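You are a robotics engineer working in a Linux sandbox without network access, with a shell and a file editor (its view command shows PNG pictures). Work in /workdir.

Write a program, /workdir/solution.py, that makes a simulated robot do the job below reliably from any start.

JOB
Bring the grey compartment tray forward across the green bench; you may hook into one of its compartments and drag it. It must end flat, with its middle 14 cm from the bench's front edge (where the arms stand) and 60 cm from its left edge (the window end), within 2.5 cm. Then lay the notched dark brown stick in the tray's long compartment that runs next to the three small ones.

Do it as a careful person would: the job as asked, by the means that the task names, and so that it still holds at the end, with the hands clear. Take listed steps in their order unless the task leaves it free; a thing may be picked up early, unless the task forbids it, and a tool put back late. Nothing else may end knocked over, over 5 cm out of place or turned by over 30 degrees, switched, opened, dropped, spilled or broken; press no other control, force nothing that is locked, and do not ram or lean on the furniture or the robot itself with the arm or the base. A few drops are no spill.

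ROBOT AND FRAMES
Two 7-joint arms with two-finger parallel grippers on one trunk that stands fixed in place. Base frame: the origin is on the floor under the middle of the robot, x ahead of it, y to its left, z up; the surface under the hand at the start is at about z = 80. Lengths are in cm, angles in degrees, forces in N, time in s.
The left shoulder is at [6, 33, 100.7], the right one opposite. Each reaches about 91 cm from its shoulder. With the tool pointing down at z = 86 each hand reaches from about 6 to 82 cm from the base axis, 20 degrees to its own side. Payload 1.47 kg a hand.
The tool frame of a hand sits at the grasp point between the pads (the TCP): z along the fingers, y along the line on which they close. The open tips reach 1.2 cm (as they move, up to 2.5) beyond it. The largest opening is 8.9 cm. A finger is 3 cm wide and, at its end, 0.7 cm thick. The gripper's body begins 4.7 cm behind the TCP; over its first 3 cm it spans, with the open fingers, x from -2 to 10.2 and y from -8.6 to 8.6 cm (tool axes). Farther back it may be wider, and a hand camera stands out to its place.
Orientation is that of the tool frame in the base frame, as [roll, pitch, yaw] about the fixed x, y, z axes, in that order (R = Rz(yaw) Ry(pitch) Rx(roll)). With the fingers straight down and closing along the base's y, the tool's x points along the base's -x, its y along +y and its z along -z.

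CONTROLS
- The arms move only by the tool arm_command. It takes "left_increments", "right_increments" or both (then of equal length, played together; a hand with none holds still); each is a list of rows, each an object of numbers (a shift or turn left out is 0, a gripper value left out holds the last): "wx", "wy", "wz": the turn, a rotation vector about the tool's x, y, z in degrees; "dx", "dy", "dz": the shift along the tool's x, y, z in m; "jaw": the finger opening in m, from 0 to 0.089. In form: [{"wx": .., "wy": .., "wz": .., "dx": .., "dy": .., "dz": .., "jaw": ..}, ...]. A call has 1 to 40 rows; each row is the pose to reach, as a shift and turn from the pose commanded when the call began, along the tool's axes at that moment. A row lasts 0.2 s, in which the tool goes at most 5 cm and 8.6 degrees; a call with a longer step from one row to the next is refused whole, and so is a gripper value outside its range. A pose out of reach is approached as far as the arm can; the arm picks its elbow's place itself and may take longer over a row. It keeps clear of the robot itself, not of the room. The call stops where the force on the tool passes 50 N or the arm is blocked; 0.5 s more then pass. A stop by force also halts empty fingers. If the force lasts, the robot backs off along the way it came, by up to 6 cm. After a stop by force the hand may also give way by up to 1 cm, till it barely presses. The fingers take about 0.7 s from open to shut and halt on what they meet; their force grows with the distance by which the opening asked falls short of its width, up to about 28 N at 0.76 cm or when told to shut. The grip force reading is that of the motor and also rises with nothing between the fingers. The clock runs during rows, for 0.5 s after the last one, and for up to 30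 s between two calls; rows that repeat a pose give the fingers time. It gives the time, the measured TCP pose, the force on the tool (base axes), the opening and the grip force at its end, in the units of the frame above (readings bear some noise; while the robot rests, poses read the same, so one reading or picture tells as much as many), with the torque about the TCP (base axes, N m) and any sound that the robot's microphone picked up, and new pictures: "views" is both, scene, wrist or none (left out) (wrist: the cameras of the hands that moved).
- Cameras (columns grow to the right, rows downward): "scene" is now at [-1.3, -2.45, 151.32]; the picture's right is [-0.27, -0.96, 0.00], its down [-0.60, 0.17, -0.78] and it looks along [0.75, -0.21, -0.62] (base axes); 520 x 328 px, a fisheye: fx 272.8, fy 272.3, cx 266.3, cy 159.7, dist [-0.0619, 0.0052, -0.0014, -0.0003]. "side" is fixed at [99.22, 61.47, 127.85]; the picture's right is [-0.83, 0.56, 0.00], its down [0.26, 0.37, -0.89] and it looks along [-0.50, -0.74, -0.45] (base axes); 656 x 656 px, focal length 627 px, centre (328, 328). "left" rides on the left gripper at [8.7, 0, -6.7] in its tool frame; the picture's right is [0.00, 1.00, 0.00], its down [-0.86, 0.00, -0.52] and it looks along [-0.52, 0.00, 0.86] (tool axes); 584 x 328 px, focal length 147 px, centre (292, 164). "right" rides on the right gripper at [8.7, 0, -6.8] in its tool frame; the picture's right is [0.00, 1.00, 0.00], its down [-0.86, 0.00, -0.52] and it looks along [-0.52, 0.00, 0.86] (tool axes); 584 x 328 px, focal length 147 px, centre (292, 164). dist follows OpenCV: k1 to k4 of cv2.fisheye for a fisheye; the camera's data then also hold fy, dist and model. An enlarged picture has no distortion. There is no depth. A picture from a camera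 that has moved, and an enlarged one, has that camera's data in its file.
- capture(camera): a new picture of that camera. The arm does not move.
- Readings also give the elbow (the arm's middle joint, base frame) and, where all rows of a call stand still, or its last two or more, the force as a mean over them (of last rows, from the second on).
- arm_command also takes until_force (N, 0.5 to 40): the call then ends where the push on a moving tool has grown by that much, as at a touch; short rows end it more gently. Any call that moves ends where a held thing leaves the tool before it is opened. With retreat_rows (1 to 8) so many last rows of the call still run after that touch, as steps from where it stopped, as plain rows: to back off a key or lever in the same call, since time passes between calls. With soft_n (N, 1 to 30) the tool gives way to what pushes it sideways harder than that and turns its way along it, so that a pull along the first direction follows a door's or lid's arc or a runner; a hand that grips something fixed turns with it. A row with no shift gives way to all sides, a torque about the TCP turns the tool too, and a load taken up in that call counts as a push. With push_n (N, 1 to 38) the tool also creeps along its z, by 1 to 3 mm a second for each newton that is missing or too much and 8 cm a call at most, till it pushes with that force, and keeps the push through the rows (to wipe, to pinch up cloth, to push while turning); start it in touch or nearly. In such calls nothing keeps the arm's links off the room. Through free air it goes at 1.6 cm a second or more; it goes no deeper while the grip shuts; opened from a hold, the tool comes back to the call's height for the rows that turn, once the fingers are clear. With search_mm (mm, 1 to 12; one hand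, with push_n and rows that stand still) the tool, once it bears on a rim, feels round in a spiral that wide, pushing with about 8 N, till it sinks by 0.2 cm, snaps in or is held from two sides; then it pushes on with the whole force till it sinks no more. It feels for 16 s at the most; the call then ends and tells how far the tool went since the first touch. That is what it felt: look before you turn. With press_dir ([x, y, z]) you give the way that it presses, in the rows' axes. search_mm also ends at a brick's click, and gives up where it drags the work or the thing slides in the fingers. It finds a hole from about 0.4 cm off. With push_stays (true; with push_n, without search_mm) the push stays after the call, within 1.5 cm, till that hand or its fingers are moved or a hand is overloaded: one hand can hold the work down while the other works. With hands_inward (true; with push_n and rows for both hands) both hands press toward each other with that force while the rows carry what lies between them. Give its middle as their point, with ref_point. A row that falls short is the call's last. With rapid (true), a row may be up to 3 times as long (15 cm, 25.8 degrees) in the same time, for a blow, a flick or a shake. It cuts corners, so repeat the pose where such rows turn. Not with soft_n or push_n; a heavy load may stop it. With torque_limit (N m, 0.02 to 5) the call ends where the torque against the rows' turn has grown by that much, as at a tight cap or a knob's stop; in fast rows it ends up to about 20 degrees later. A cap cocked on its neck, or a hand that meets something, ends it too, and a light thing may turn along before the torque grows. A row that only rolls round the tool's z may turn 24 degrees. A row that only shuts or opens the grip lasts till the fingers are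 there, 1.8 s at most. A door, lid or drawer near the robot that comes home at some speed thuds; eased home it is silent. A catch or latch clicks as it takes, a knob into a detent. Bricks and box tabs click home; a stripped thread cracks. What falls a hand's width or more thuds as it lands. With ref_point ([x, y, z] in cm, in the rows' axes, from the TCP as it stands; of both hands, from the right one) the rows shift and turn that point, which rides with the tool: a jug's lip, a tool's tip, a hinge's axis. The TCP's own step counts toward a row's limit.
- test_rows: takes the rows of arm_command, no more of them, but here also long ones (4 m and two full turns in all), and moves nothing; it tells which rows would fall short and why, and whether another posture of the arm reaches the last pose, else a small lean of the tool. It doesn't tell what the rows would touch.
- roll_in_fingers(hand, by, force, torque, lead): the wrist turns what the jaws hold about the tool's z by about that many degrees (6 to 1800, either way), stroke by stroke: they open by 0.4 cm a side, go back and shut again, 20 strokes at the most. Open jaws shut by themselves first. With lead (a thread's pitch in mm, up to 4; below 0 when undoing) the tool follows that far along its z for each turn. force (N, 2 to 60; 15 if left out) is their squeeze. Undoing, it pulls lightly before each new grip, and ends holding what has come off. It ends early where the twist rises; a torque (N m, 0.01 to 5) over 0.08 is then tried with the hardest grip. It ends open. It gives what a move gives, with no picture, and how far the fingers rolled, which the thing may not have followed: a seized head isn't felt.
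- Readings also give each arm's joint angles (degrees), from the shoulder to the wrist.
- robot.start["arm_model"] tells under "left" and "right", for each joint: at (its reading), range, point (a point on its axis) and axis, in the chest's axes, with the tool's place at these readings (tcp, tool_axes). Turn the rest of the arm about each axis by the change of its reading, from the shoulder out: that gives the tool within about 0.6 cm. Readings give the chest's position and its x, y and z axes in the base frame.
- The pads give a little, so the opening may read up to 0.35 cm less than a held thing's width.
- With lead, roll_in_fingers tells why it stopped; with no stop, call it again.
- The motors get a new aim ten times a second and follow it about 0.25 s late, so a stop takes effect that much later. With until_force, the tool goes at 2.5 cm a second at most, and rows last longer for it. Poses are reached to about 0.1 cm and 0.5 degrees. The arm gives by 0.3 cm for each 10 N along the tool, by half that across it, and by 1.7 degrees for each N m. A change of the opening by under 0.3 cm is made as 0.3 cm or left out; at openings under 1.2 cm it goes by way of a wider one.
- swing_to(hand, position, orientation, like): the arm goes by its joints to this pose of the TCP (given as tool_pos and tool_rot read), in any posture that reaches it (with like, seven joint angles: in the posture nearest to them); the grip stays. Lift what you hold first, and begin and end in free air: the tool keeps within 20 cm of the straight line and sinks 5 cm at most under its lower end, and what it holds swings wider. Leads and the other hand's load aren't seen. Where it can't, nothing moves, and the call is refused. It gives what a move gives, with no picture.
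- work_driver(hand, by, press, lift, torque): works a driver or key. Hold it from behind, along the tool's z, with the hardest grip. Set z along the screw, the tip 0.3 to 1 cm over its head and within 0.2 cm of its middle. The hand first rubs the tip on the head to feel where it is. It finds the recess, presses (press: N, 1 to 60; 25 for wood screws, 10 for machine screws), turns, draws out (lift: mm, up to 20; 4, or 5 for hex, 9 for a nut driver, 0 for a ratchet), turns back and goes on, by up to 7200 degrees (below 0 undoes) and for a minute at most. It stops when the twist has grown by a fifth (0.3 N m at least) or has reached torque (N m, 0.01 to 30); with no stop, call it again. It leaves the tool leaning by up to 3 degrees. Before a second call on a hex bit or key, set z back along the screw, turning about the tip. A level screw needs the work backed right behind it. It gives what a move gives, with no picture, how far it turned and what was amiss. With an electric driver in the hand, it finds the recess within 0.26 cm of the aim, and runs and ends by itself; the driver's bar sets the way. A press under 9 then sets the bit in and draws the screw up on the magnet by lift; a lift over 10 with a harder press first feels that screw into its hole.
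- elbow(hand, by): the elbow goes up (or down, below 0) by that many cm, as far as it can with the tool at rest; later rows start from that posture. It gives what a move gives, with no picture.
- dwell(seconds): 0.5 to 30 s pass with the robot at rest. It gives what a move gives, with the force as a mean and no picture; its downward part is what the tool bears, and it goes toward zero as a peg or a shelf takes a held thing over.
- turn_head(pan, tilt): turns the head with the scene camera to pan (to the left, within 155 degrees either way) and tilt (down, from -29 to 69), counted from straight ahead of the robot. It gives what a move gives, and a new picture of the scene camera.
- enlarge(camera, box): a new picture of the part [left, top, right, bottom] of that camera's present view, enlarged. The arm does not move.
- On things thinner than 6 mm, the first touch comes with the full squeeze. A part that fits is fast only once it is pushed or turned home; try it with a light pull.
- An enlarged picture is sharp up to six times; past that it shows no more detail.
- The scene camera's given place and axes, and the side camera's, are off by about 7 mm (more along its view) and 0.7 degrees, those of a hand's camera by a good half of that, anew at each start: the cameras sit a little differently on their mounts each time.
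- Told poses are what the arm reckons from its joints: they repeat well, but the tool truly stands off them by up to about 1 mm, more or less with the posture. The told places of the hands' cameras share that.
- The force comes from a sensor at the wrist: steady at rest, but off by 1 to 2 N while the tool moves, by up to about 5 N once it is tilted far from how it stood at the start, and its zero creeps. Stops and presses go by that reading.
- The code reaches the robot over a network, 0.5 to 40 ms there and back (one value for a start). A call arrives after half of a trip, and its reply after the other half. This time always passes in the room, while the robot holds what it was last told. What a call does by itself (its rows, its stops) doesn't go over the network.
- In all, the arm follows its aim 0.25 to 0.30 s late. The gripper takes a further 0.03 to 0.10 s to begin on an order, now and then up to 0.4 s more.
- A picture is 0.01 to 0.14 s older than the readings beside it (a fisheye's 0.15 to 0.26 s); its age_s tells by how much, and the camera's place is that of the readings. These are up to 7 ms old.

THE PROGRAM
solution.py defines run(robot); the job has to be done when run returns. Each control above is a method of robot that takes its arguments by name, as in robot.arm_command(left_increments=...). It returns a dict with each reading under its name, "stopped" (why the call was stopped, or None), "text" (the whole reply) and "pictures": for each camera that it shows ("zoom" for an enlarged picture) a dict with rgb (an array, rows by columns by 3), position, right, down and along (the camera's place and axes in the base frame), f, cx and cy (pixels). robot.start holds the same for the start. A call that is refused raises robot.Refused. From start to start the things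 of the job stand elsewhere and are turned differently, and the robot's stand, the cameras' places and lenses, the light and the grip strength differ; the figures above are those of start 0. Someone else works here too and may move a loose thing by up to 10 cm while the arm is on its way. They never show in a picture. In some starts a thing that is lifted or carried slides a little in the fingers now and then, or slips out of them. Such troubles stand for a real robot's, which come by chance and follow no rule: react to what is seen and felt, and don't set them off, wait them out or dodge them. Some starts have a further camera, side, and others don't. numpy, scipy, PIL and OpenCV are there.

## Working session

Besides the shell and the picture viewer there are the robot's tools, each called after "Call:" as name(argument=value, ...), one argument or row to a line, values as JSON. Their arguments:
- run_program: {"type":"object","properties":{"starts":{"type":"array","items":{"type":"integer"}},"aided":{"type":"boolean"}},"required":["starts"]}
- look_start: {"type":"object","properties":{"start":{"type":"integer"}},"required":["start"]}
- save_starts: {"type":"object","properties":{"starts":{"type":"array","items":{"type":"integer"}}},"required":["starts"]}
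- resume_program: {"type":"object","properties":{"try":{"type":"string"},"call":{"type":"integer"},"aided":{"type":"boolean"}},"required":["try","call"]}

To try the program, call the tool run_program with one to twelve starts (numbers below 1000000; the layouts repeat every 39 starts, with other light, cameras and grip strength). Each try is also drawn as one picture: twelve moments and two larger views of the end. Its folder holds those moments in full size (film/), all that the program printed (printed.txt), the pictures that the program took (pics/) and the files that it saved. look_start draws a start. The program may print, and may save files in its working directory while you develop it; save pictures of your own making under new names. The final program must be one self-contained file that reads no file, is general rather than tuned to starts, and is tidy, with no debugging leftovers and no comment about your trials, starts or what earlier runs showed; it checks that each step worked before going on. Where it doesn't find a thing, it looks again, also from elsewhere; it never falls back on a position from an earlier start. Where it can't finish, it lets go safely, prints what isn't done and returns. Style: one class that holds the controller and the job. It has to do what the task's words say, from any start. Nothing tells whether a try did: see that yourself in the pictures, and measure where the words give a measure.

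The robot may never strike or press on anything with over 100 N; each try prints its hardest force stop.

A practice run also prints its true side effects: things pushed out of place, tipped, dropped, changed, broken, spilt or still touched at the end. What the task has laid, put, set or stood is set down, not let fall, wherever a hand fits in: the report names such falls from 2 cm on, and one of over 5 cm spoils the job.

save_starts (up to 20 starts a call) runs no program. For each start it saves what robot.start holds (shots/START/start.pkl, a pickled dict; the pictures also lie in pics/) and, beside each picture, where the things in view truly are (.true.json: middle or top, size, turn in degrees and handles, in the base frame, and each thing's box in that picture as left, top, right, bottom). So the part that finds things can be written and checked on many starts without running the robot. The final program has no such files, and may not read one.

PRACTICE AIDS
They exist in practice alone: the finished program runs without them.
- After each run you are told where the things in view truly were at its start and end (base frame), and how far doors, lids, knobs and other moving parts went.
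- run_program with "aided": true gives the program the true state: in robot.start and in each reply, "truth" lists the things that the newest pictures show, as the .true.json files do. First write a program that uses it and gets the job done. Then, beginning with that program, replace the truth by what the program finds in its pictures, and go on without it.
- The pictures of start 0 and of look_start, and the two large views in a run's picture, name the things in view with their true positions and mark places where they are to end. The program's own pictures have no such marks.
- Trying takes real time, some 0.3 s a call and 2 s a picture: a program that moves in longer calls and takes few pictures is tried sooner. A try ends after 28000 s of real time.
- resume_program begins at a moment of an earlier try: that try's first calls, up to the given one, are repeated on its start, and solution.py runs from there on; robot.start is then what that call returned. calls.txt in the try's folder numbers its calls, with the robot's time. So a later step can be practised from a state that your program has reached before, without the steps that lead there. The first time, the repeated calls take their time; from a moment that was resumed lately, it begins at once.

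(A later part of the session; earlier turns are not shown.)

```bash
        self.move({hand: pose, other: mirrored(PARK_POSE, other)}, slack=slack)

    def look_with_both(self, pose):
        self.move({hand: mirrored(pose, hand) for hand in SIDE}, jaw=WIDE_OPEN, slack=8.0)
        return [self.look(hand) for hand in SIDE]

    # ------------------------------------------------------------------ seeing

    def look(self, hand):
        """A picture of a hand's camera with its colour measures and the part that the gripper leaves free."""
        reply = self.robot.capture(camera=hand)
        self.readings.update(reply)
        picture = reply["pictures"][hand]
        view = SimpleNamespace(
            hand=hand, shape=picture["rgb"].shape[:2], grey=picture["rgb"].mean(2),
            focal=picture["f"], centre=np.array([picture["cx"], picture["cy"]]),
            told_position=np.array(picture["position"], float),
            told_axes=np.array([picture["right"], picture["down"], picture["along"]], float).T)
        mount_camera(view, self.mount[hand])
        view.seen = ~self.gripper_mask(view, 0.3 if self.mount[hand].any() else 0.9)
        red, green, blue = cv2.split(cv2.GaussianBlur(picture["rgb"].astype(np.float32), (0, 0), 0.7))
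        greenness = (green - np.maximum(red, blue)) / (green + 12)
        greenish = view.seen & (greenness > 0.1)
        if not greenish.any():
            raise RuntimeError(f"the {hand} camera shows no green bench")
        view.greenness = greenness / np.median(greenness[greenish])
        view.felt = view.seen & (view.greenness > 0.4)
        view.redness = (red - green) / (red + green + 20)
        view.lightness = green / np.median(green[greenish])
        return view

    def gripper_mask(self, view, margin):
        position, axes = self.frame(view.hand)
        inner = self.gap(view.hand) / 2
        tip = TIP - 5 + np.sqrt(25 - (inner - 1.1) ** 2)
        knuckle = (1.5, inner, inner + 1.8, tip - 4.6)
        pieces = (((1.5, inner, inner + 1.2, tip + margin), knuckle),      # each level: |x|, y from, y to, z
                  (knuckle, (2.0, 1.0, 6.0 + 0.6 * inner, -6.0)),
                  ((2.2, 0.0, 5.5, -5.0), (3.7, 0.0, 6.5, -9.0)))
        mask = np.zeros(view.shape, bool)
        for side, levels in itertools.product((1, -1), pieces):
            points = [(sign * (x + margin), side * y, z) for x, low, high, z in levels
                      for sign in (1, -1) for y in (low - margin, high + margin)]
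            mask |= covered(view, np.array(points) @ axes.T + position)
        return mask

    def calibrate(self, views):
        """Find how a camera sits on its mount: the felt's grain must lie alike in all its views."""
        step, half, mount = 0.15, 18, np.zeros(6)
        middle = np.mean([view.told_position[:2] for view in views], 0)
        cells = at_height(grid(middle - 27, middle + 27, step), BENCH_Z)
        for search in (14, 4):
            maps = []
            for view in views:
                mount_camera(view, mount)
                grain = np.log(sample(view, view.grey, cells) + 10)
                grain = cv2.GaussianBlur(grain, (0, 0), 0.8) - cv2.GaussianBlur(grain, (0, 0), 4)
                maps.append((view, grain, sample(view, view.felt, cells) > 0.99))
            pairs = []
            for (one, grain, felt), (other, other_grain, other_felt) in itertools.combinations(maps, 2):
                matches = self.match_grain(grain, other_grain, felt & other_felt, half, search)
                if len(matches):
                    points = at_height(cells[0, 0, :2] + step * matches, BENCH_Z)
                    pairs.append((one, project(one, points[:, 0]), other, project(other, points[:, 1])))

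            def misfit(trial):
                for view in views:
                    mount_camera(view, trial)
                gaps = [cast(one, here, BENCH_Z) - cast(other, there, BENCH_Z) for one, here, other, there in pairs]
                return np.concatenate([gap.ravel() for gap in gaps] + [0.1 * trial])

            fit = least_squares(misfit, least_squares(misfit, mount, loss="soft_l1", f_scale=0.1).x,
                                loss="cauchy", f_scale=0.08)
            mount = fit.x
        for view in views:
            mount_camera(view, mount)
        self.mount[views[0].hand] = mount
        return len(pairs) >= 3 and np.count_nonzero(np.abs(fit.fun) < 0.08) > 80

    @staticmethod
    def match_grain(one, other, usable, half, search):
        """Pairs of cells at which two maps show the same patch."""
        def patch(image, cell, size):
            return image[cell[0] - size:cell[0] + size + 1, cell[1] - size:cell[1] + size + 1]

        matches = []
        for cell in itertools.product(range(half + search, len(one) - half - search, 24), repeat=2):
            if not patch(usable, cell, half + 3).all():
                continue
            score = cv2.matchTemplate(patch(other, cell, half + search), patch(one, cell, half),
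                                      cv2.TM_CCOEFF_NORMED)
            peak = np.array(np.unravel_index(score.argmax(), score.shape))
            if score.max() > 0.3 and np.abs(peak - search).max() < search:
                top = patch(score, peak, 1)
                fine = [0.5 * (a - c) / (a + c - 2 * b - 1e-9) for a, b, c in (top[:, 1], top[1])]
                matches.append([cell, cell + peak - search + fine])
        return np.array(matches)

    @staticmethod
    def find_edge(views, inward):
        """The straight end of the felt whose inward normal is near the angle `inward`, or None."""
        cells = turned(grid([-60, -60], [30, 60], 0.2), inward) + [50, 45]
        points = []
        for view in views:
            felt = sample(view, view.greenness * view.seen, at_height(cells, BENCH_Z)) > 0.45
            felt = cv2.morphologyEx(felt.astype(np.uint8), cv2.MORPH_OPEN, np.ones((15, 15))) > 0
            seen = sample(view, view.seen, at_height(cells, BENCH_Z)) > 0.99
            first, lines = felt.argmax(0), np.arange(felt.shape[1])
            ends = (first > 6) & seen[first - 6, lines]
            points.append((cells[first, lines] + cells[first - 1, lines])[ends] / 2)
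        points = np.vstack(points)
        near = np.zeros(len(points), bool)
        for angle in inward + np.arange(-25, 25, 0.5):
            depth = points @ direction(angle)
            ordered = np.sort(depth)
            counts = np.searchsorted(ordered, ordered + 0.8) - np.arange(len(ordered))
            if len(counts) and counts.max() > near.sum():
                near = np.abs(depth - ordered[counts.argmax()] - 0.4) <= 0.4
        if near.sum() < 100:
            return None
        middle = points[near].mean(0)
        normal = np.linalg.svd(points[near] - middle, full_matrices=False)[2][1]
        normal *= np.sign(normal @ direction(inward))
        return normal, normal @ middle

    def inside_bench(self, points):
        """Distance from the nearer of the front and the left edge."""
        return np.minimum(*(points @ normal - offset for normal, offset in (self.front, self.left)))

    def work_area(self, step):
        return grid(self.goal - [GOAL_FROM_FRONT + 2, 75], self.goal + [58, 45], step)

    def find_tray(self, views):
        """Search the whole bench for the tray; its pose, or None."""
        cells = self.work_area(0.5)
        points = at_height(cells, RIM_Z)
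        felt, seen = np.zeros((2,) + cells.shape[:2], bool)
        for view in views:
            felt |= sample(view, view.felt, points) > 0.5
            behind = cast(view, project(view, points), BENCH_Z)
            seen |= (sample(view, view.seen, points) > 0.5) & (self.inside_bench(behind) > 0)
        evidence = np.where(felt, -1.0, seen)
        guess = best_rectangle(evidence, cells, 0.5, 6, TRAY_HALF, (0.0, 2.5), 0.8)[1]
        tray = self.fit_tray(views, guess)
        if tray is None:
            return None
        return max((tray, tray + [0, 0, 180]), key=lambda pose: self.divider_contrast(views, pose))

    @staticmethod
    def divider_contrast(views, tray):
        """How clearly the pictures show lines where this pose puts the dividers."""
        total = 0.0
        for view, (start, end) in itertools.product(views, DIVIDERS):
            across = turned(end - start, 90) / np.linalg.norm(end - start)
            band = np.linspace(start, end, 16)[2:-2, None] + np.linspace(-0.5, 0.5, 11)[:, None] * across
            points = at_height(from_tray(tray, band), DIVIDER_Z)
            seen = (sample(view, view.seen, points) > 0.99).all(1)
            if seen.sum() > 5:
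                shade = np.log(sample(view, view.grey, points)[seen] + 10)
                total += np.abs(np.median(np.diff(shade), 0)).sum()
        return total

    @staticmethod
    def tray_outline(view, tray, search):
        """For each side of the tray: where felt begins beyond it, and how many places could be tested."""
        eye = to_tray(tray, view.position)
        offsets = np.arange(-search, search, 0.04)
        for axis, sign in itertools.product((0, 1), (1, -1)):
            normal, along = sign * np.eye(2)[axis], np.eye(2)[1 - axis]
            beyond = eye @ normal - TRAY_HALF[axis]
            shows_foot = beyond * (RIM_Z - BENCH_Z) > FOOT_INSET * (view.position[2] - RIM_Z)
            inset, z = (FOOT_INSET, BENCH_Z + 0.2) if shows_foot else (0.0, RIM_Z)
            span = TRAY_HALF[1 - axis] - 2.2 - inset
            line = np.outer(np.arange(-span, span, 0.6), along) + normal * (TRAY_HALF[axis] - inset)
            rays = at_height(from_tray(tray, line[:, None] + offsets[:, None] * normal), z)
            usable = (sample(view, view.seen, rays) > 0.99).all(1)
            first = (sample(view, view.greenness, rays) > 0.4).argmax(1)
            found = usable & (first > 0)
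            yield SimpleNamespace(axis=axis, normal=normal, offset=TRAY_HALF[axis] - inset, tested=usable.sum(),
                                  weight=0.4 if shows_foot else 1.0, points=rays[found, first[found]])

    def fit_tray(self, views, guess):
        """Fit the tray's outline near a guess; its pose, or None if it doesn't stand flat there."""
        tray = np.array(guess, float)
        for search in (2.5, 1.0, 0.6):
            sides = [side for view in views for side in self.tray_outline(view, tray, search)]

            def misfit(trial):
                gaps = [side.weight * (to_tray(trial, side.points) @ side.normal - side.offset - trial[3])
                        for side in sides]
                return np.concatenate(gaps + [0.01 * (trial[:3] - guess), [0.5 * trial[3]]])

            fit = least_squares(misfit, least_squares(misfit, np.r_[tray, 0], loss="soft_l1", f_scale=0.3).x,
                                loss="cauchy", f_scale=0.15)
            tray = fit.x[:3]
        close = np.abs(fit.fun[:-4]) < 0.25
        axes = np.concatenate([np.full(len(side.points), side.axis) for side in sides])
        if min(close[axes == 0].sum(), close[axes == 1].sum()) < 8 or abs(fit.x[3]) > 0.45:
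            return None
        if close.sum() < 0.45 * sum(side.tested for side in sides):
            return None
        inner = at_height(from_tray(tray, grid(1 - TRAY_HALF, TRAY_HALF - 1, 1.0)), RIM_Z)
        return tray if all(sample(view, view.felt, inner).mean() < 0.03 for view in views) else None

    def refresh_tray(self, view):
        """Take the tray's pose from this view, where it is or wherever it has got to."""
        tray = self.fit_tray([view], self.tray)
        if tray is None:
            tray = self.find_tray([view])
        if tray is None:
            raise RuntimeError("the tray is not where it was")
        self.tray = tray

    def stick_masks(self, view):
        """Pixels of the stick's dark brown, and the wider set that may be any part of it."""
        on_tray = covered(view, tray_corners(self.tray)) & view.seen
        neutral = np.median(view.redness[on_tray]) if on_tray.sum() > 300 else 0.0
        brown = view.seen & ~view.felt & (view.redness > neutral + 0.055) & (view.redness < 0.38)
        near_tray = cv2.dilate(on_tray.astype(np.uint8), np.ones((9, 9))) > 0
        return brown, np.where(near_tray, brown, view.seen & ~view.felt)

    def stick_outline(self, view):
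        """Search one view for the stick; a rough pose and the pixels of its outline, or None."""
        brown, solid = self.stick_masks(view)
        cells = self.work_area(0.33)
        points = at_height(cells, BENCH_Z + 0.8)
        evidence = sample(view, brown * np.where(view.lightness < 1.0, 1.0, 0.3), points)
        evidence *= self.inside_bench(cells) > 0.8
        score, (x, y, heading) = best_rectangle(evidence, cells, 0.33, 10, STICK_HALF[:2] - 0.15, (0.8, 2.0), 1.5)
        if score < 0.5:
            return None
        guess = np.array([x, y, BENCH_Z + STICK_HALF[2], heading, 0.0])
        blob = solid & covered(view, from_stick(guess, corners(STICK_HALF + [2.2, 1.0, 0.5])))
        blob = cv2.morphologyEx(blob.astype(np.uint8), cv2.MORPH_CLOSE, np.ones((3, 3)))
        contour = max(cv2.findContours(blob, cv2.RETR_EXTERNAL, cv2.CHAIN_APPROX_NONE)[0], key=len)[:, 0]
        open_view = cv2.erode(view.seen.astype(np.uint8), np.ones((5, 5)), borderValue=0)
        contour = contour[open_view[contour[:, 1], contour[:, 0]] > 0]
        if len(contour) < 20:
            return None
        return SimpleNamespace(view=view, score=score, guess=guess, pixels=contour + 0.5)

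    def find_stick(self, views):
        """The stick's pose, or None. Two views tell its height and pitch where the tray may prop it up."""
        outlines = sorted(filter(None, map(self.stick_outline, views)), key=lambda outline: -outline.score)
        if not outlines:
            return None
        guess = outlines[0].guess
        outlines = [outline for outline in outlines if np.linalg.norm((outline.guess - guess)[:2]) < 6]
        firmness = 0.1 if len(outlines) > 1 and self.near_tray(guess) else 5.0

        def misfit(trial):
            box = from_stick(trial, corners(STICK_HALF))
            gaps = []
            for outline in outlines:
                view = outline.view
                pixel = (trial[:3] - view.position) @ view.axes[:, 2] / view.focal
                gaps.append(pixel * (hull_distance(outline.pixels, project(view, box)) + 0.5))
            return np.concatenate(gaps + [(trial - guess) * [0.01, 0.01, firmness, 0.001, 0.1 * firmness]])

        fit = least_squares(misfit, least_squares(misfit, guess, x_scale=[1, 1, 1, 10, 10]).x,
                            x_scale=[1, 1, 1, 10, 10], loss="soft_l1", f_scale=0.2)
        if np.median(np.abs(fit.fun)) > 0.45:
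            return None
        stick = fit.x
        floor = FLOOR_Z if self.in_tray(stick) else BENCH_Z
        if stick[2] < floor + STICK_HALF[2] + 0.6 and abs(stick[4]) < 10:
            stick[2], stick[4] = floor + STICK_HALF[2], 0.0
        return stick

    def find_clutter(self, views):
        """Points of the bench that are taken by anything but the tray and the stick."""
        cells = self.work_area(0.5)
        points = at_height(cells, BENCH_Z)
        felt, seen = np.zeros((2,) + cells.shape[:2], bool)
        for view in views:
            known = covered(view, tray_corners(self.tray))
            if self.stick is not None:
                known |= covered(view, from_stick(self.stick, corners(STICK_HALF + 0.7)))
            known = cv2.dilate(known.astype(np.uint8), np.ones((7, 7))) > 0
            felt |= sample(view, view.felt, points) > 0.8
            seen |= sample(view, view.seen & ~known, points) > 0.99
        taken = (seen & ~felt & (self.inside_bench(cells) > 1.5)).astype(np.uint8)
        _, labels, stats, _ = cv2.connectedComponentsWithStats(taken)
        rim = taken > cv2.erode(taken, np.ones((3, 3)))
        return cells[rim & (stats[labels, cv2.CC_STAT_AREA] >= 4)]

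    # ------------------------------------------------------------------ judging and planning

    def tray_placed(self):
        return self.tray is not None and np.linalg.norm(self.tray[:2] - self.goal) < GOAL_SLACK

    def in_tray(self, stick):
        return box_distance(to_tray(self.tray, stick), TRAY_HALF) < 0

    def near_tray(self, stick):
        return box_distance(to_tray(self.tray, stick), TRAY_HALF) < STICK_HALF[0] + 2.5

    def stick_laid(self):
        """Whether the stick lies flat on the floor of its compartment."""
        if self.tray is None or self.stick is None or self.stick[2] > FLOOR_Z + STICK_HALF[2] or self.stick[4]:
            return False
        return box_distance(to_tray(self.tray, stick_axis(self.stick)) - [SLOT_X, 0], SLOT_HALF).max() < 0

    def plan_route(self, target):
        """A way point and the target: a short way for the tray's middle that keeps it off other things."""
        start, things = self.tray[:2], self.clutter
        if self.stick is not None and not self.in_tray(self.stick):
            things = np.vstack([things, self.stick_footprint()])
        cells = grid(np.minimum(start, target) - [0, 10], np.maximum(start, target) + [1, 10], 1.0)
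        room = np.full(cells.shape[:2], 3.5)
        for thing in things[np.linalg.norm(things - (start + target) / 2, axis=1) < 55]:
            room = np.minimum(room, box_distance(turned(thing - cells, -self.tray[2]), TRAY_HALF))
        vias = np.vstack([(start + target) / 2, cells[::2, ::2].reshape(-1, 2)])
        shares = np.linspace(0, 1, 25)[:, None, None]
        ways = np.concatenate([start + shares * (vias - start), vias + shares * (target - vias)])
        squeeze = 3.5 - map_coordinates(room, np.moveaxis(ways[1:] - cells[0, 0], -1, 0), order=1, mode="nearest")
        cost = (np.linalg.norm(np.diff(ways, axis=0), axis=-1) * (1 + squeeze ** 2)).sum(0)
        return [vias[cost.argmin()], target]

    def stick_footprint(self):
        side = turned([0, STICK_HALF[1]], self.stick[3])
        return np.vstack([stick_axis(self.stick)[:, :2] + sign * side for sign in (1, -1)])

    def tray_distance(self, points, route):
        """Distance of each point from the tray at every stage of a route."""
        stops = [self.tray[:2]] + route
        stages = np.vstack([np.linspace(a, b, 25) for a, b in zip(stops, stops[1:])])
        return box_distance(turned(points - stages[:, None], -self.tray[2]), TRAY_HALF)

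    def stick_in_way(self, route):
        """Whether the tray would hit the stick on this route, or end too close to it for the fingers."""
        if self.stick is None or self.in_tray(self.stick):
            return False
        distance = self.tray_distance(self.stick_footprint(), route).min(1)
        if distance.min() < min(1.0, distance[0] - 0.2):
            return True
        moved = np.r_[route[-1], self.tray[2]]
        return self.plan_grasp(self.stick_hand(), tray_crests(moved)).room < 0.8

    def plan_pinch(self, route):
        """The hand and its pose on a short divider, leaning just enough to reach the whole route."""
        heading = wrapped(self.tray[2], 0, 180)
        shifts = np.array([self.tray[:2]] + route) - self.tray[:2]
        for lean in range(20, 45, 4):
            options = []
            for hand, side in itertools.product(SIDE, (1, -1)):
                pose = np.r_[from_tray(self.tray, PINCH * [1, side]), PINCH_Z, heading, lean]
                margin = min(reach_margin(hand, pose + np.r_[shift, 6, 0, 0]) for shift in shifts)
                options.append((margin, hand, pose))
            margin, hand, pose = max(options, key=lambda option: option[0])
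            if margin > 0:
                break
        return hand, pose

    def stick_hand(self):
        """The hand that best reaches both the stick and its compartment."""
        places = [np.r_[place[:2], CARRY_Z, 0, 0] for place in (self.stick, self.goal + [SLOT_X, 0])]
        return max(SIDE, key=lambda hand: reach_margin(hand, places[0]) + 0.3 * reach_margin(hand, places[1]))

    def grip_angles(self, hand):
        """Heading and lean that set the hand square to the stick, within the wrist's range."""
        heading, pitch = self.stick[3:]
        if pitch < 0:
            heading, pitch = heading + 180, -pitch
        heading = wrapped(heading, -50 * SIDE[hand])
        if pitch > 10 and abs(heading) < 165:
            return heading, min(pitch, 40)
        easy = wrapped(heading, -70 * SIDE[hand], 180)
        return easy, pitch if abs(easy - heading) < 90 else -min(pitch, 15)

    def plan_grasp(self, hand, crests):
        """The grasp nearest the stick's middle that leaves the fingers most room."""
        angles = self.grip_angles(hand)
        axes = tool_axes(*angles)
        middle = self.stick[:3] - (GRIP_HEIGHT - STICK_HALF[2]) * axes[:, 2]
        things = (np.vstack([crests, at_height(self.clutter, BENCH_Z + 2.5)]) - middle) @ axes
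        things = things[(things[:, 2] < TIP) & (np.linalg.norm(things[:, :2], axis=1) < 9)]
        thickness = np.where(things[:, 2] > TIP - TIP_LENGTH, TIP_THICKNESS, FINGER_THICKNESS)
        grasps = []
        for opening, along, across in itertools.product((4.5, 3.6, 2.8), np.arange(-4, 4.1, 0.5),
                                                        np.arange(-0.9, 1.0, 0.15)):
            play = opening / 2 - STICK_HALF[1] - abs(across)
            half = np.c_[np.full(len(things), FINGER_HALF_WIDTH), opening / 2 + thickness]
            room = box_distance(things[:, :2] - [along, across], half).min(initial=5.0)
            if play > 0.2:
                grasps.append(SimpleNamespace(pose=np.r_[middle + axes @ [along, across, 0], angles],
                                              opening=opening, along=along, room=room,
                                              merit=min(room, play) + 0.1 * min(room, 1.0) - 0.12 * abs(along)))
        return max(grasps, key=lambda grasp: grasp.merit)

    def free_spot(self, hand):
        """A pose over the nearest clear piece of bench, off the tray's way."""
        pose = self.pose(hand)
        spots = self.work_area(2.0).reshape(-1, 2)
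        spots = spots[np.argsort(np.linalg.norm(spots - pose[:2], axis=1))]
        clear = (self.tray_distance(spots, [self.goal]).min(0) > 9) & (self.inside_bench(spots) > 8)
        for spot in spots[clear]:
            place = np.r_[spot, CARRY_Z, wrapped(pose[3], -70 * SIDE[hand], 180), 0]
            if reach_margin(hand, place) > 2 and np.linalg.norm(self.clutter - spot, axis=1).min(initial=99) > 9:
                return place
        raise RuntimeError("there is no clear place for the stick")

    # ------------------------------------------------------------------ the steps

    def measure_bench(self):
        """Calibrate the hand cameras, find the bench's front and left edges and from them the goal."""
        views = []
        for poses in (CALIBRATION_POSES, SPARE_CALIBRATION_POSES):
            for pose in poses:
                views += self.look_with_both(pose)
            calibrated = [self.calibrate([view for view in views if view.hand == hand]) for hand in SIDE]
            self.front, self.left = self.find_edge(views, 0), self.find_edge(views, -90)
            if all(calibrated) and self.front and self.left and abs(self.front[0] @ self.left[0]) < 0.05:
                self.goal = np.linalg.solve([self.front[0], self.left[0]],
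                                            [self.front[1] + GOAL_FROM_FRONT, self.left[1] + GOAL_FROM_LEFT])
                return
        raise RuntimeError("the bench's edges could not be measured")

    def survey(self):
        """With both hands high and clear, find the tray, the stick and the clutter."""
        for pose in SURVEY_POSES:
            views = self.look_with_both(pose)
            self.tray, self.stick = self.find_tray(views), None
            if self.tray is not None:
                self.stick = self.find_stick(views)
                self.clutter = self.find_clutter(views)
            if self.stick is not None:
                return
        if self.tray is None or self.tray_placed():
            raise RuntimeError("the tray is not in sight" if self.tray is None else "the stick is not in sight")

    def take_divider(self, target):
        """Reach into the tray's small compartments and take the divider between two; return the hand."""
        for _ in range(4):
            hand, pose = self.plan_pinch(self.plan_route(target))
            hover = pose + [0, 0, 7, 0, 0]
            if np.linalg.norm((self.pose(hand) - hover)[:3]) > 1.5:
                self.approach(hand, hover, slack=4.0)
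            self.set_jaw(hand, 3.5)
            expected = self.tray
            self.refresh_tray(self.look(hand))
            if np.linalg.norm(self.tray[:2] - expected[:2]) > 1.0:
                continue
            pose[:2] = from_tray(self.tray, to_tray(expected, pose))
            pose[3] = wrapped(self.tray[2], pose[3], 180)
            self.move({hand: pose + [0, 0, 3.6, 0, 0]})
            if self.feel_to(hand, pose) < 0.6:
                self.set_jaw(hand, 0.0)
                tray = self.fit_tray([self.look(hand)], self.tray)
                if tray is not None and 0.1 < self.gap(hand) < 1.0:
                    x, y = to_tray(tray, self.pose(hand))
                    if abs(x - PINCH[0]) < 2.0 and abs(abs(y) - PINCH[1]) < 0.8:
                        self.tray = tray
                        return hand
                self.set_jaw(hand, self.gap(hand) + 1.5)
            self.rise(hand, 7.0)
            self.refresh_tray(self.look(hand))
        raise RuntimeError("the fingers did not get into the tray")

    def drag_tray(self, target):
        """Slide the tray over the bench until its middle is at the target."""
        hand = self.take_divider(target)
        route = self.plan_route(target)
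        if target is self.goal and self.stick_in_way(route):
            raise RuntimeError("the stick lies in the tray's way")
        for stop in route + [target]:
            shift = stop - self.tray[:2]
            if np.linalg.norm(shift) > 0.3:
                pose = self.pose(hand)
                self.move({hand: np.r_[pose[:2] + shift, PINCH_Z + 0.1, pose[3:]]}, step=2.0)
                tray = self.fit_tray([self.look(hand)], np.r_[stop, self.tray[2]])
                if tray is None or self.gap(hand) < 0.1:
                    raise RuntimeError("the tray did not follow the hand")
                self.tray = tray
        self.set_jaw(hand, 2.0)
        self.rise(hand, 8.0)

    def inspect_stick(self, hand):
        """Look at the stick from close above; from two places if the tray may prop it up."""
        heading = self.grip_angles(hand)[0]
        stands = [(8.0, 20), (1.0, 0)] if self.near_tray(self.stick) else [(2.0, 0)]
        views = []
        for back, lean in stands:
            place = self.stick[:2] - back * direction(heading)
            self.approach(hand, np.r_[place, BENCH_Z + 13, heading, lean], slack=6.0)
            views.append(self.look(hand))
        tray = self.fit_tray(views, self.tray) if self.near_tray(self.stick) else None
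        if tray is not None:
            self.tray = tray
        self.stick = self.find_stick(views)
        if self.stick is None:
            raise RuntimeError("the stick is not where it was")

    def pick_stick(self):
        """Grip the stick and lift it; return False if there is no call to, or no room yet."""
        hand = self.stick_hand()
        for _ in range(5):
            expected = self.stick
            self.inspect_stick(hand)
            if self.stick_laid():
                return False
            if np.linalg.norm((self.stick - expected)[:2]) > 2.5:
                continue
            grasp = self.plan_grasp(hand, tray_crests(self.tray))
            if grasp.room < 0.15 and self.near_tray(self.stick) and not self.in_tray(self.stick):
                self.make_room()
                return False
            clear = self.near_tray(self.stick)
            self.move({hand: raised(grasp.pose, 5.0 if clear else 3.0)}, jaw=grasp.opening)
            if self.feel_to(hand, grasp.pose) < 0.4 and self.stick_between_fingers(hand):
                self.set_jaw(hand, 0.0)
                if 0.7 < self.gap(hand) < 2.7:
                    self.holder, self.overhang = hand, -grasp.along
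                    self.lift_stick()
                    return True
                self.set_jaw(hand, grasp.opening)
            self.move({hand: raised(self.pose(hand), 7.0)}, step=2.0, jaw=grasp.opening, slack=3.0)
            self.set_jaw(hand, WIDE_OPEN)
        raise RuntimeError("the fingers did not get hold of the stick")

    def stick_between_fingers(self, hand):
        view = self.look(hand)
        axis = stick_axis(self.stick, 3.2)
        seen = sample(view, view.seen, axis) > 0.5
        return (sample(view, self.stick_masks(view)[1], axis)[seen] < 0.5).sum() <= 2

    def lift_stick(self):
        """Raise the held stick until it clears the tray's rim, and level it."""
        pose = self.pose(self.holder)
        pose[2] = max(CARRY_Z + 0.08 * abs(pose[4]), pose[2] + 1.0)
        self.move({self.holder: pose}, step=2.0)
        if abs(pose[4]) > 3:
            self.move({self.holder: np.r_[pose[:4], 0]})

    def make_room(self):
        """Draw the tray away from a stick that lies too close to it for the fingers."""
        away = from_tray(self.tray, np.clip(to_tray(self.tray, self.stick), -TRAY_HALF, TRAY_HALF)) - self.stick[:2]
        target = self.tray[:2] + 6.0 * away / np.linalg.norm(away)
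        target += self.front[0] * max(0.0, TRAY_HALF[0] - self.inside_bench(target))
        self.look_with_both(SURVEY_POSES[0])
        self.drag_tray(target)

    def set_down(self, pose, floor, leeway):
        """Lower the stick from the pose and let go once it rests; return False if it stops too high."""
        hand = self.holder
        short = self.feel_to(hand, np.r_[pose[:2], floor + GRIP_HEIGHT - 0.6, pose[3:]])
        if short > 0.6 + leeway:
            self.move({hand: pose}, step=2.0)
            return False
        self.holder = None
        self.set_jaw(hand, max(self.gap(hand) + 0.45, 2.2))
        self.move({hand: np.r_[self.pose(hand)[:2], CARRY_Z + 2, pose[3:]]}, step=1.5, slack=3.0)
        return True

    def lay_aside(self):
        """Lay the held stick on a clear piece of bench."""
        pose = self.free_spot(self.holder)
        self.move({self.holder: pose}, step=3.0)
        if not self.set_down(pose, BENCH_Z, 2.0):
            raise RuntimeError("the stick did not reach the bench")

    def slot_pose(self, along):
        """The pose that holds the stick's middle over its compartment, `along` cm toward the arm's side."""
        heading = wrapped(self.tray[2] + 90, -90 * SIDE[self.holder], 180)
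        place = from_tray(self.tray, [SLOT_X, 0]) - (along + self.overhang) * direction(heading)
        return np.r_[place, CARRY_Z, heading, 0]

    def lay_in_tray(self):
        """Carry the stick in over its compartment's end, check the fit from above and lay it down."""
        hand = self.holder
        if not self.in_tray(self.pose(hand)):
            self.move({hand: self.slot_pose(TRAY_HALF[1] + STICK_HALF[0] + 1.5)}, step=3.0)
            self.refresh_tray(self.look(hand))
        for _ in range(4):
            if not self.tray_placed():
                raise RuntimeError("the tray has left its place")
            self.move({hand: self.slot_pose(3.0)}, step=3.0)
            expected = self.tray
            self.refresh_tray(self.look(hand))
            if np.linalg.norm(self.tray[:2] - expected[:2]) < 0.6:
                pose = self.slot_pose(3.0)
                self.move({hand: pose - [0, 0, 0.6, 0, 0]})
                if self.set_down(pose, FLOOR_Z, 0.85):
                    return
                self.refresh_tray(self.look(hand))
        raise RuntimeError("the stick did not go down into its compartment")

    def let_go(self):
        """Leave both hands empty and above everything on the bench."""
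        if self.holder:
            try:
                self.lay_aside()
            except (RuntimeError, self.robot.Refused):
                if self.holder:
                    self.set_down(self.pose(self.holder), BENCH_Z, np.inf)
        for hand in SIDE:
            height = self.pose(hand)[2]
            if height < CARRY_Z + 2:
                if self.gap(hand) < 1.0:
                    self.set_jaw(hand, 2.0)
                self.rise(hand, CARRY_Z + 4 - height)

    def next_step(self):
        """Look, and do what the job needs next; return True if it needs nothing."""
        if self.goal is None:
            self.measure_bench()
        self.survey()
        if not self.tray_placed():
            if not self.stick_in_way(self.plan_route(self.goal)):
                self.drag_tray(self.goal)
            elif self.pick_stick():
                self.lay_aside()
        elif self.stick_laid():
            return True
        elif self.pick_stick():
            self.lay_in_tray()
        return False

    def run(self):
        for _ in range(ROUNDS):
            try:
                if self.next_step():
                    miss = np.linalg.norm(self.tray[:2] - self.goal)
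                    print(f"Done: the tray stands {miss:.1f} cm from its place and the stick lies in it.")
                    return
            except (RuntimeError, self.robot.Refused) as trouble:
                print(f"Looking again: {trouble}.")
                try:
                    self.let_go()
                except (RuntimeError, self.robot.Refused) as further:
                    print(f"The hands did not get clear: {further}.")
        if not self.tray_placed():
            print("Not done: the tray was not seen at its place.")
        if not self.stick_laid():
            print("Not done: the stick was not seen lying in the long compartment.")


def run(robot):
    TrayAndStick(robot).run()
E
cat > dev/off.py <<'E'
"""offline perception test on the aided logs"""
import sys,pickle,time; sys.path[:0]=['dev','.']
import numpy as np, main as m
np.set_printoptions(suppress=True,linewidth=200,precision=2)
class Fake:
    def __init__(s): s.start={}
    def capture(s,camera): return dict(s.e['st'],pictures={camera:s.e['pic']})
def load(s):
    L=pickle.load(open(f'data/a{s}.pkl','rb')); f=Fake(); J=m.TrayAndStick(f)
    def view(e): f.e=e; v=J.look(e['cam']); v.e=e; return v
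    return L,J,view
def terr(t,e):
    T=e['T']['drawer tray']
    return None if t is None else np.r_[t[:2]-T['centre'][:2],m.wrapped(t[2]-T['yaw']-90,0)]
def serr(t,e):
    T=e['T']['notched wooden stick']
    return None if t is None else np.r_[m.turned(t[:2]-T['centre'][:2],-T['yaw']-90),t[2]-T['centre'][2]+.4,m.wrapped(t[3]-T['yaw']-90,0,180),t[4]]
if __name__=='__main__':
  for s in map(int,sys.argv[1:]):
    L,J,view=load(s); t0=time.time()
    V=[view(e) for e in L if e['name'] in 'A B C'.split()]
    ok=[J.calibrate([v for v in V if v.hand==h]) for h in m.SIDE]
    J.front,J.left=J.find_edge(V,0),J.find_edge(V,-90)
    J.goal=np.linalg.solve([J.front[0],J.left[0]],[J.front[1]+14,J.left[1]+60])
    st=L[-1]['T']['green bench front strip']['top']
    print(s,ok,'goal err',J.goal-[st[0]+.5,st[1]+15],J.front[0],J.left[0],'t',round(time.time()-t0,1))
    for n in('D','D2','D3'):
        t0=time.time(); V=[view(e) for e in L if e['name']==n]; e=V[0].e
        J.tray=J.find_tray(V); J.stick=J.find_stick(V) if J.tray is not None else None
        print('  ',n,'tray',terr(J.tray,e),'stick',serr(J.stick,e),[o and round(float(o.score),2) for o in map(J.stick_outline,V)],J.stick_laid(),round(time.time()-t0,1))
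    out=[]
    for e in L:
        T=e['T']['drawer tray']; J.tray=np.r_[T['centre'][:2],T['yaw']+90]
        if e['name'] in('trayhover91','pinch','drag1','drag2','gate','over'):
            out.append(f"{e['name']} {terr(J.fit_tray([view(e)],J.tray+[.8,-.7,2]),e)}")
        if e['name'] in('stickhover96','stickhover88','up2'):
            out.append(f"{e['name']} {serr(J.find_stick([view(e)]),e)}")
    print('     ','; '.join(out))
E
python3 dev/off.py 0 1 2 3 6 9 13 16 18 2>&1 | sed 's/  */ /g'
```

```text
0 [np.True_, np.True_] goal err [ 0.06 -0.02] [1. 0.] [-0. -1.] t 0.6
 D tray [ 0.01 -0.06 0.19] stick [ 0.02 -0.06 -0. -0.77 0. ] [0.86, 0.79] False 0.4
 D2 tray [-0.03 -0.01 -0.38] stick [ 0.07 -0.05 -0. -0.58 0. ] [0.86, 0.82] False 0.5
 D3 tray [-0.03 -0.01 -0.23] stick [ 0.17 -0.06 0. -0.23 0. ] [0.93, 0.89] True 0.5
 trayhover91 [-0.11 -0.07 0.07]; drag1 [-0.1 -0.01 0.23]; drag2 [-0. 0.01 -0.03]; stickhover96 [-0.03 -0.1 -0. 0.21 0. ]; stickhover88 [ 20.02 -31.19 1.33 23.53 -0.12]; gate [-0.01 -0.11 -0.74]; over None; up2 [ 0.21 -0.11 0. 0.02 0. ]
1 [np.True_, np.True_] goal err [-0.47 -0.13] [ 1. -0.01] [-0. -1.] t 0.6
 D tray [0.05 0.09 0.24] stick [ 0.12 0.03 -0. 0.21 0. ] [0.74, 0.69] False 0.5
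 D2 tray [ 0.12 -0.02 0.67] stick [ 0.2 0.02 -0. 0.31 0. ] [0.81, 0.73] False 0.4
 D3 tray [ 0.07 -0.01 0.61] stick [ 0.21 -0.25 -0.03 2.77 10.81] [0.61, 0.93] False 0.4
 trayhover91 [0.05 0.03 0.17]; pinch None; drag1 [ 0.19 0.05 -0.33]; drag2 [ 0.14 -0.12 0.53]; stickhover96 [-0.16 0.06 -0. 0.28 0. ]; stickhover88 [-0.22 0.09 -0. 0.91 0. ]; gate [0.09 0.04 0.35]; over None; up2 [-0.05 0.01 0. 0.18 0. ]
2 [np.True_, np.True_] goal err [-0.59 -0.06] [ 1. -0.02] [-0.01 -1. ] t 0.6
 D tray [ 0.08 0.12 -0.33] stick None [0.89, 0.73] False 0.5
 D2 tray [ 0.37 0.18 -0.01] stick [38.22 10.71 -0. 84.51 0. ] [0.81, 0.73] False 0.5
 D3 tray [0.34 0.16 0.06] stick [ -1.13 0.44 0. -10.56 0. ] [0.65, 0.79] True 0.5
 trayhover91 [ 0.05 0.05 -0.19]; pinch [ 0.19 -0.05 -0.16]; drag1 [ 0.14 0.01 -0.5 ]; drag2 [ 0.1 -0.07 0.21]; stickhover96 [ 0.17 0.02 -0. -0.93 0. ]; stickhover88 [-1.97 0.43 -0. -0.19 0. ]; stickhover96 [ 0.11 0.03 -0. -1.27 0. ]; stickhover88 [ 0.11 0.07 -0. -0.59 0. ]; gate [ 0.25 -0.16 -0.31]; over None; up2 [ 0.22 0.05 0. -0.82 0. ]
3 [np.True_, np.True_] goal err [ 0.06 -0.06] [ 1. -0.] [-0.01 -1. ] t 0.6
 D tray [-0.1 0.11 -0.09] stick [ 11.39 57.02 -0. -37.09 0. ] [0.87, 0.73] False 0.5
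 D2 tray [-0.06 0.05 -0.12] stick [ 0.06 -0.31 -0. -1.53 0. ] [0.88, 0.8] False 0.5
 D3 tray [-0. 0.06 -0.03] stick [ -3.09 29.19 12.21 -36.9 -0.03] [0.57, 0.63] False 0.5
 trayhover91 [-0.06 0.03 -0.09]; pinch [ 0.07 -0.03 -0.28]; drag1 [ 0.05 -0.03 0.21]; drag2 [ 0.05 -0.03 -0.25]; stickhover96 [ 0.1 -0.09 -0. -0.25 0. ]; stickhover88 [ 0.06 -0.02 -0. 0.08 0. ]; gate [ 0.01 -0.1 -0.68]; over None; up2 [ 0.17 -0.17 0. -0.12 0. ]
6 [np.True_, np.True_] goal err [ 0.02 -0.29] [ 1. -0.] [-0.01 -1. ] t 0.6
 D tray [-0.13 -0.1 0.06] stick [ 0.08 -0.26 -0. 1.57 0. ] [0.92, 0.78] False 0.5
 D2 tray [-0.19 -0.08 0.66] stick [ 0.12 -0.26 -0. 0.74 0. ] [0.93, 0.81] False 0.4
 D3 tray [-0.15 -0.09 0.68] stick [ 0.21 -0.21 -0.27 0.16 11.87] [0.95, 0.9] False 0.5
 trayhover91 [-0.01 -0.06 -0.16]; pinch [ 0.05 -0.07 -0.2 ]; drag1 [ 0.02 0. -0.1 ]; drag2 [ 0.02 -0.06 -0.21]; stickhover96 [ 0.07 0. -0. 0.27 0. ]; stickhover88 [ 0.08 -0.02 -0. 0.74 0. ]; gate [-0.27 -0.23 0.28]; over None; up2 [ 0.23 -0.23 0. -0.01 0. ]
9 [np.True_, np.True_] goal err [-0.33 -0.24] [ 1. -0.01] [-0.01 -1. ] t 0.6
 D tray [ 0.04 -0.02 0.17] stick [-0.1 -0.06 -0. -0.1 0. ] [0.85, 0.76] False 0.5
 D2 tray [0.06 0. 0.16] stick [-0.03 -0.01 -0. -1.12 0. ] [0.86, 0.75] False 0.4
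 D3 tray [0.1 0.03 0.33] stick [0.45 0.06 0. 4.81 0. ] [0.55, 0.93] True 0.5
 trayhover91 [-0.16 0.05 0.22]; pinch [-0.13 0.09 0.4 ]; drag1 [-0.09 0.04 -0.2 ]; drag2 [-0.06 0.04 0.51]; stickhover96 [-11.39 -49.36 1.1 -32.97 -0.01]; stickhover88 [ 0.07 -0.07 -0. 0.31 0. ]; gate [ 0.04 -0.02 0.22]; over None; up2 [ 0.05 -0.1 0. 0.78 0. ]
13 [np.True_, np.True_] goal err [-0.23 0.3 ] [ 1. -0.] [-0.02 -1. ] t 0.6
 D tray [-0.09 -0.05 -0.24] stick [ 0.25 -0.14 -0. 0.26 0. ] [0.87, 0.6] False 0.5
 D2 tray [ 0. 0.12 -0.52] stick [ 0.22 0.01 -0. -2.49 0. ] [0.86, 0.6] False 0.4
 D3 tray [-0.04 0.11 -0.46] stick [ 0.36 0.22 -0.06 18.52 10.33] [0.68, 0.58] False 0.5
 trayhover91 [-0.02 -0. -0.27]; pinch [ 0.02 0.02 -0.02]; drag1 [ 0.03 -0.09 -0.78]; drag2 None; stickhover96 [-29.7 33.62 -0. 34.69 0. ]; stickhover88 [-0.03 0.06 -0. -0.82 0. ]; gate [-0.01 -0.08 -0.84]; over None; up2 [-0.08 0.09 0. 0.97 0. ]
16 [np.True_, np.True_] goal err [ 0.15 -0.11] [1. 0.01] [-0. -1.] t 0.6
 D tray [ 0.02 -0.09 0.03] stick [-32.29 14.72 5.14 45.91 -0.17] [0.87, 0.71] False 0.5
 D2 tray [ 0.22 0. -0.55] stick [ 0.08 -0.11 -0. -2.09 0. ] [0.78, 0.74] False 0.5
 D3 tray [ 0.24 0.01 -0.58] stick [ 0.76 -1.14 0. -2.38 0. ] [0.58, 0.65] True 0.4
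 trayhover91 [-0.02 0.01 0.2 ]; pinch [ 0.03 0.01 -0.01]; drag1 [-0.01 -0.05 0.61]; drag2 [ 0.04 -0.03 -0.25]; stickhover96 [-0.18 -0.07 -0. -0.99 0. ]; stickhover88 [-0.17 -0.06 -0. -0.97 0. ]; gate [ 0.16 -0.16 -0.82]; over None; up2 [-0.01 -0.16 0. 0.31 0. ]
18 [np.True_, np.True_] goal err [ 0.3 -0.32] [1. 0.] [-0. -1.] t 0.6
 D tray [ 0.07 -0.17 0.11] stick [ 31.2 -33.12 15.04 -49.98 0.01] [0.74, 0.76] False 0.5
 D2 tray [ 0.24 -0.14 -0.33] stick [ 0.12 -0.22 -0. -1.71 0. ] [0.78, 0.75] False 0.4
 D3 tray [ 0.21 -0.13 -0.38] stick [ 0.02 -0.17 0. 0.97 0. ] [0.91, 0.83] True 0.5
 trayhover91 [ 0.08 -0.14 0.03]; trayhover91 [ 0.1 -0.1 0.43]; pinch [ 0.13 -0.12 0.34]; drag1 [ 0.16 -0.15 0.53]; drag2 [ 0.18 -0.17 -0.29]; stickhover96 [-32.86 -2.1 2.33 72.65 0.24]; stickhover88 [-0.15 -0.09 -0. 0.42 0. ]; gate [ 0.12 -0.36 -0.43]; over None; up2 [-0.15 -0.12 0. 0.68 0. ]
```

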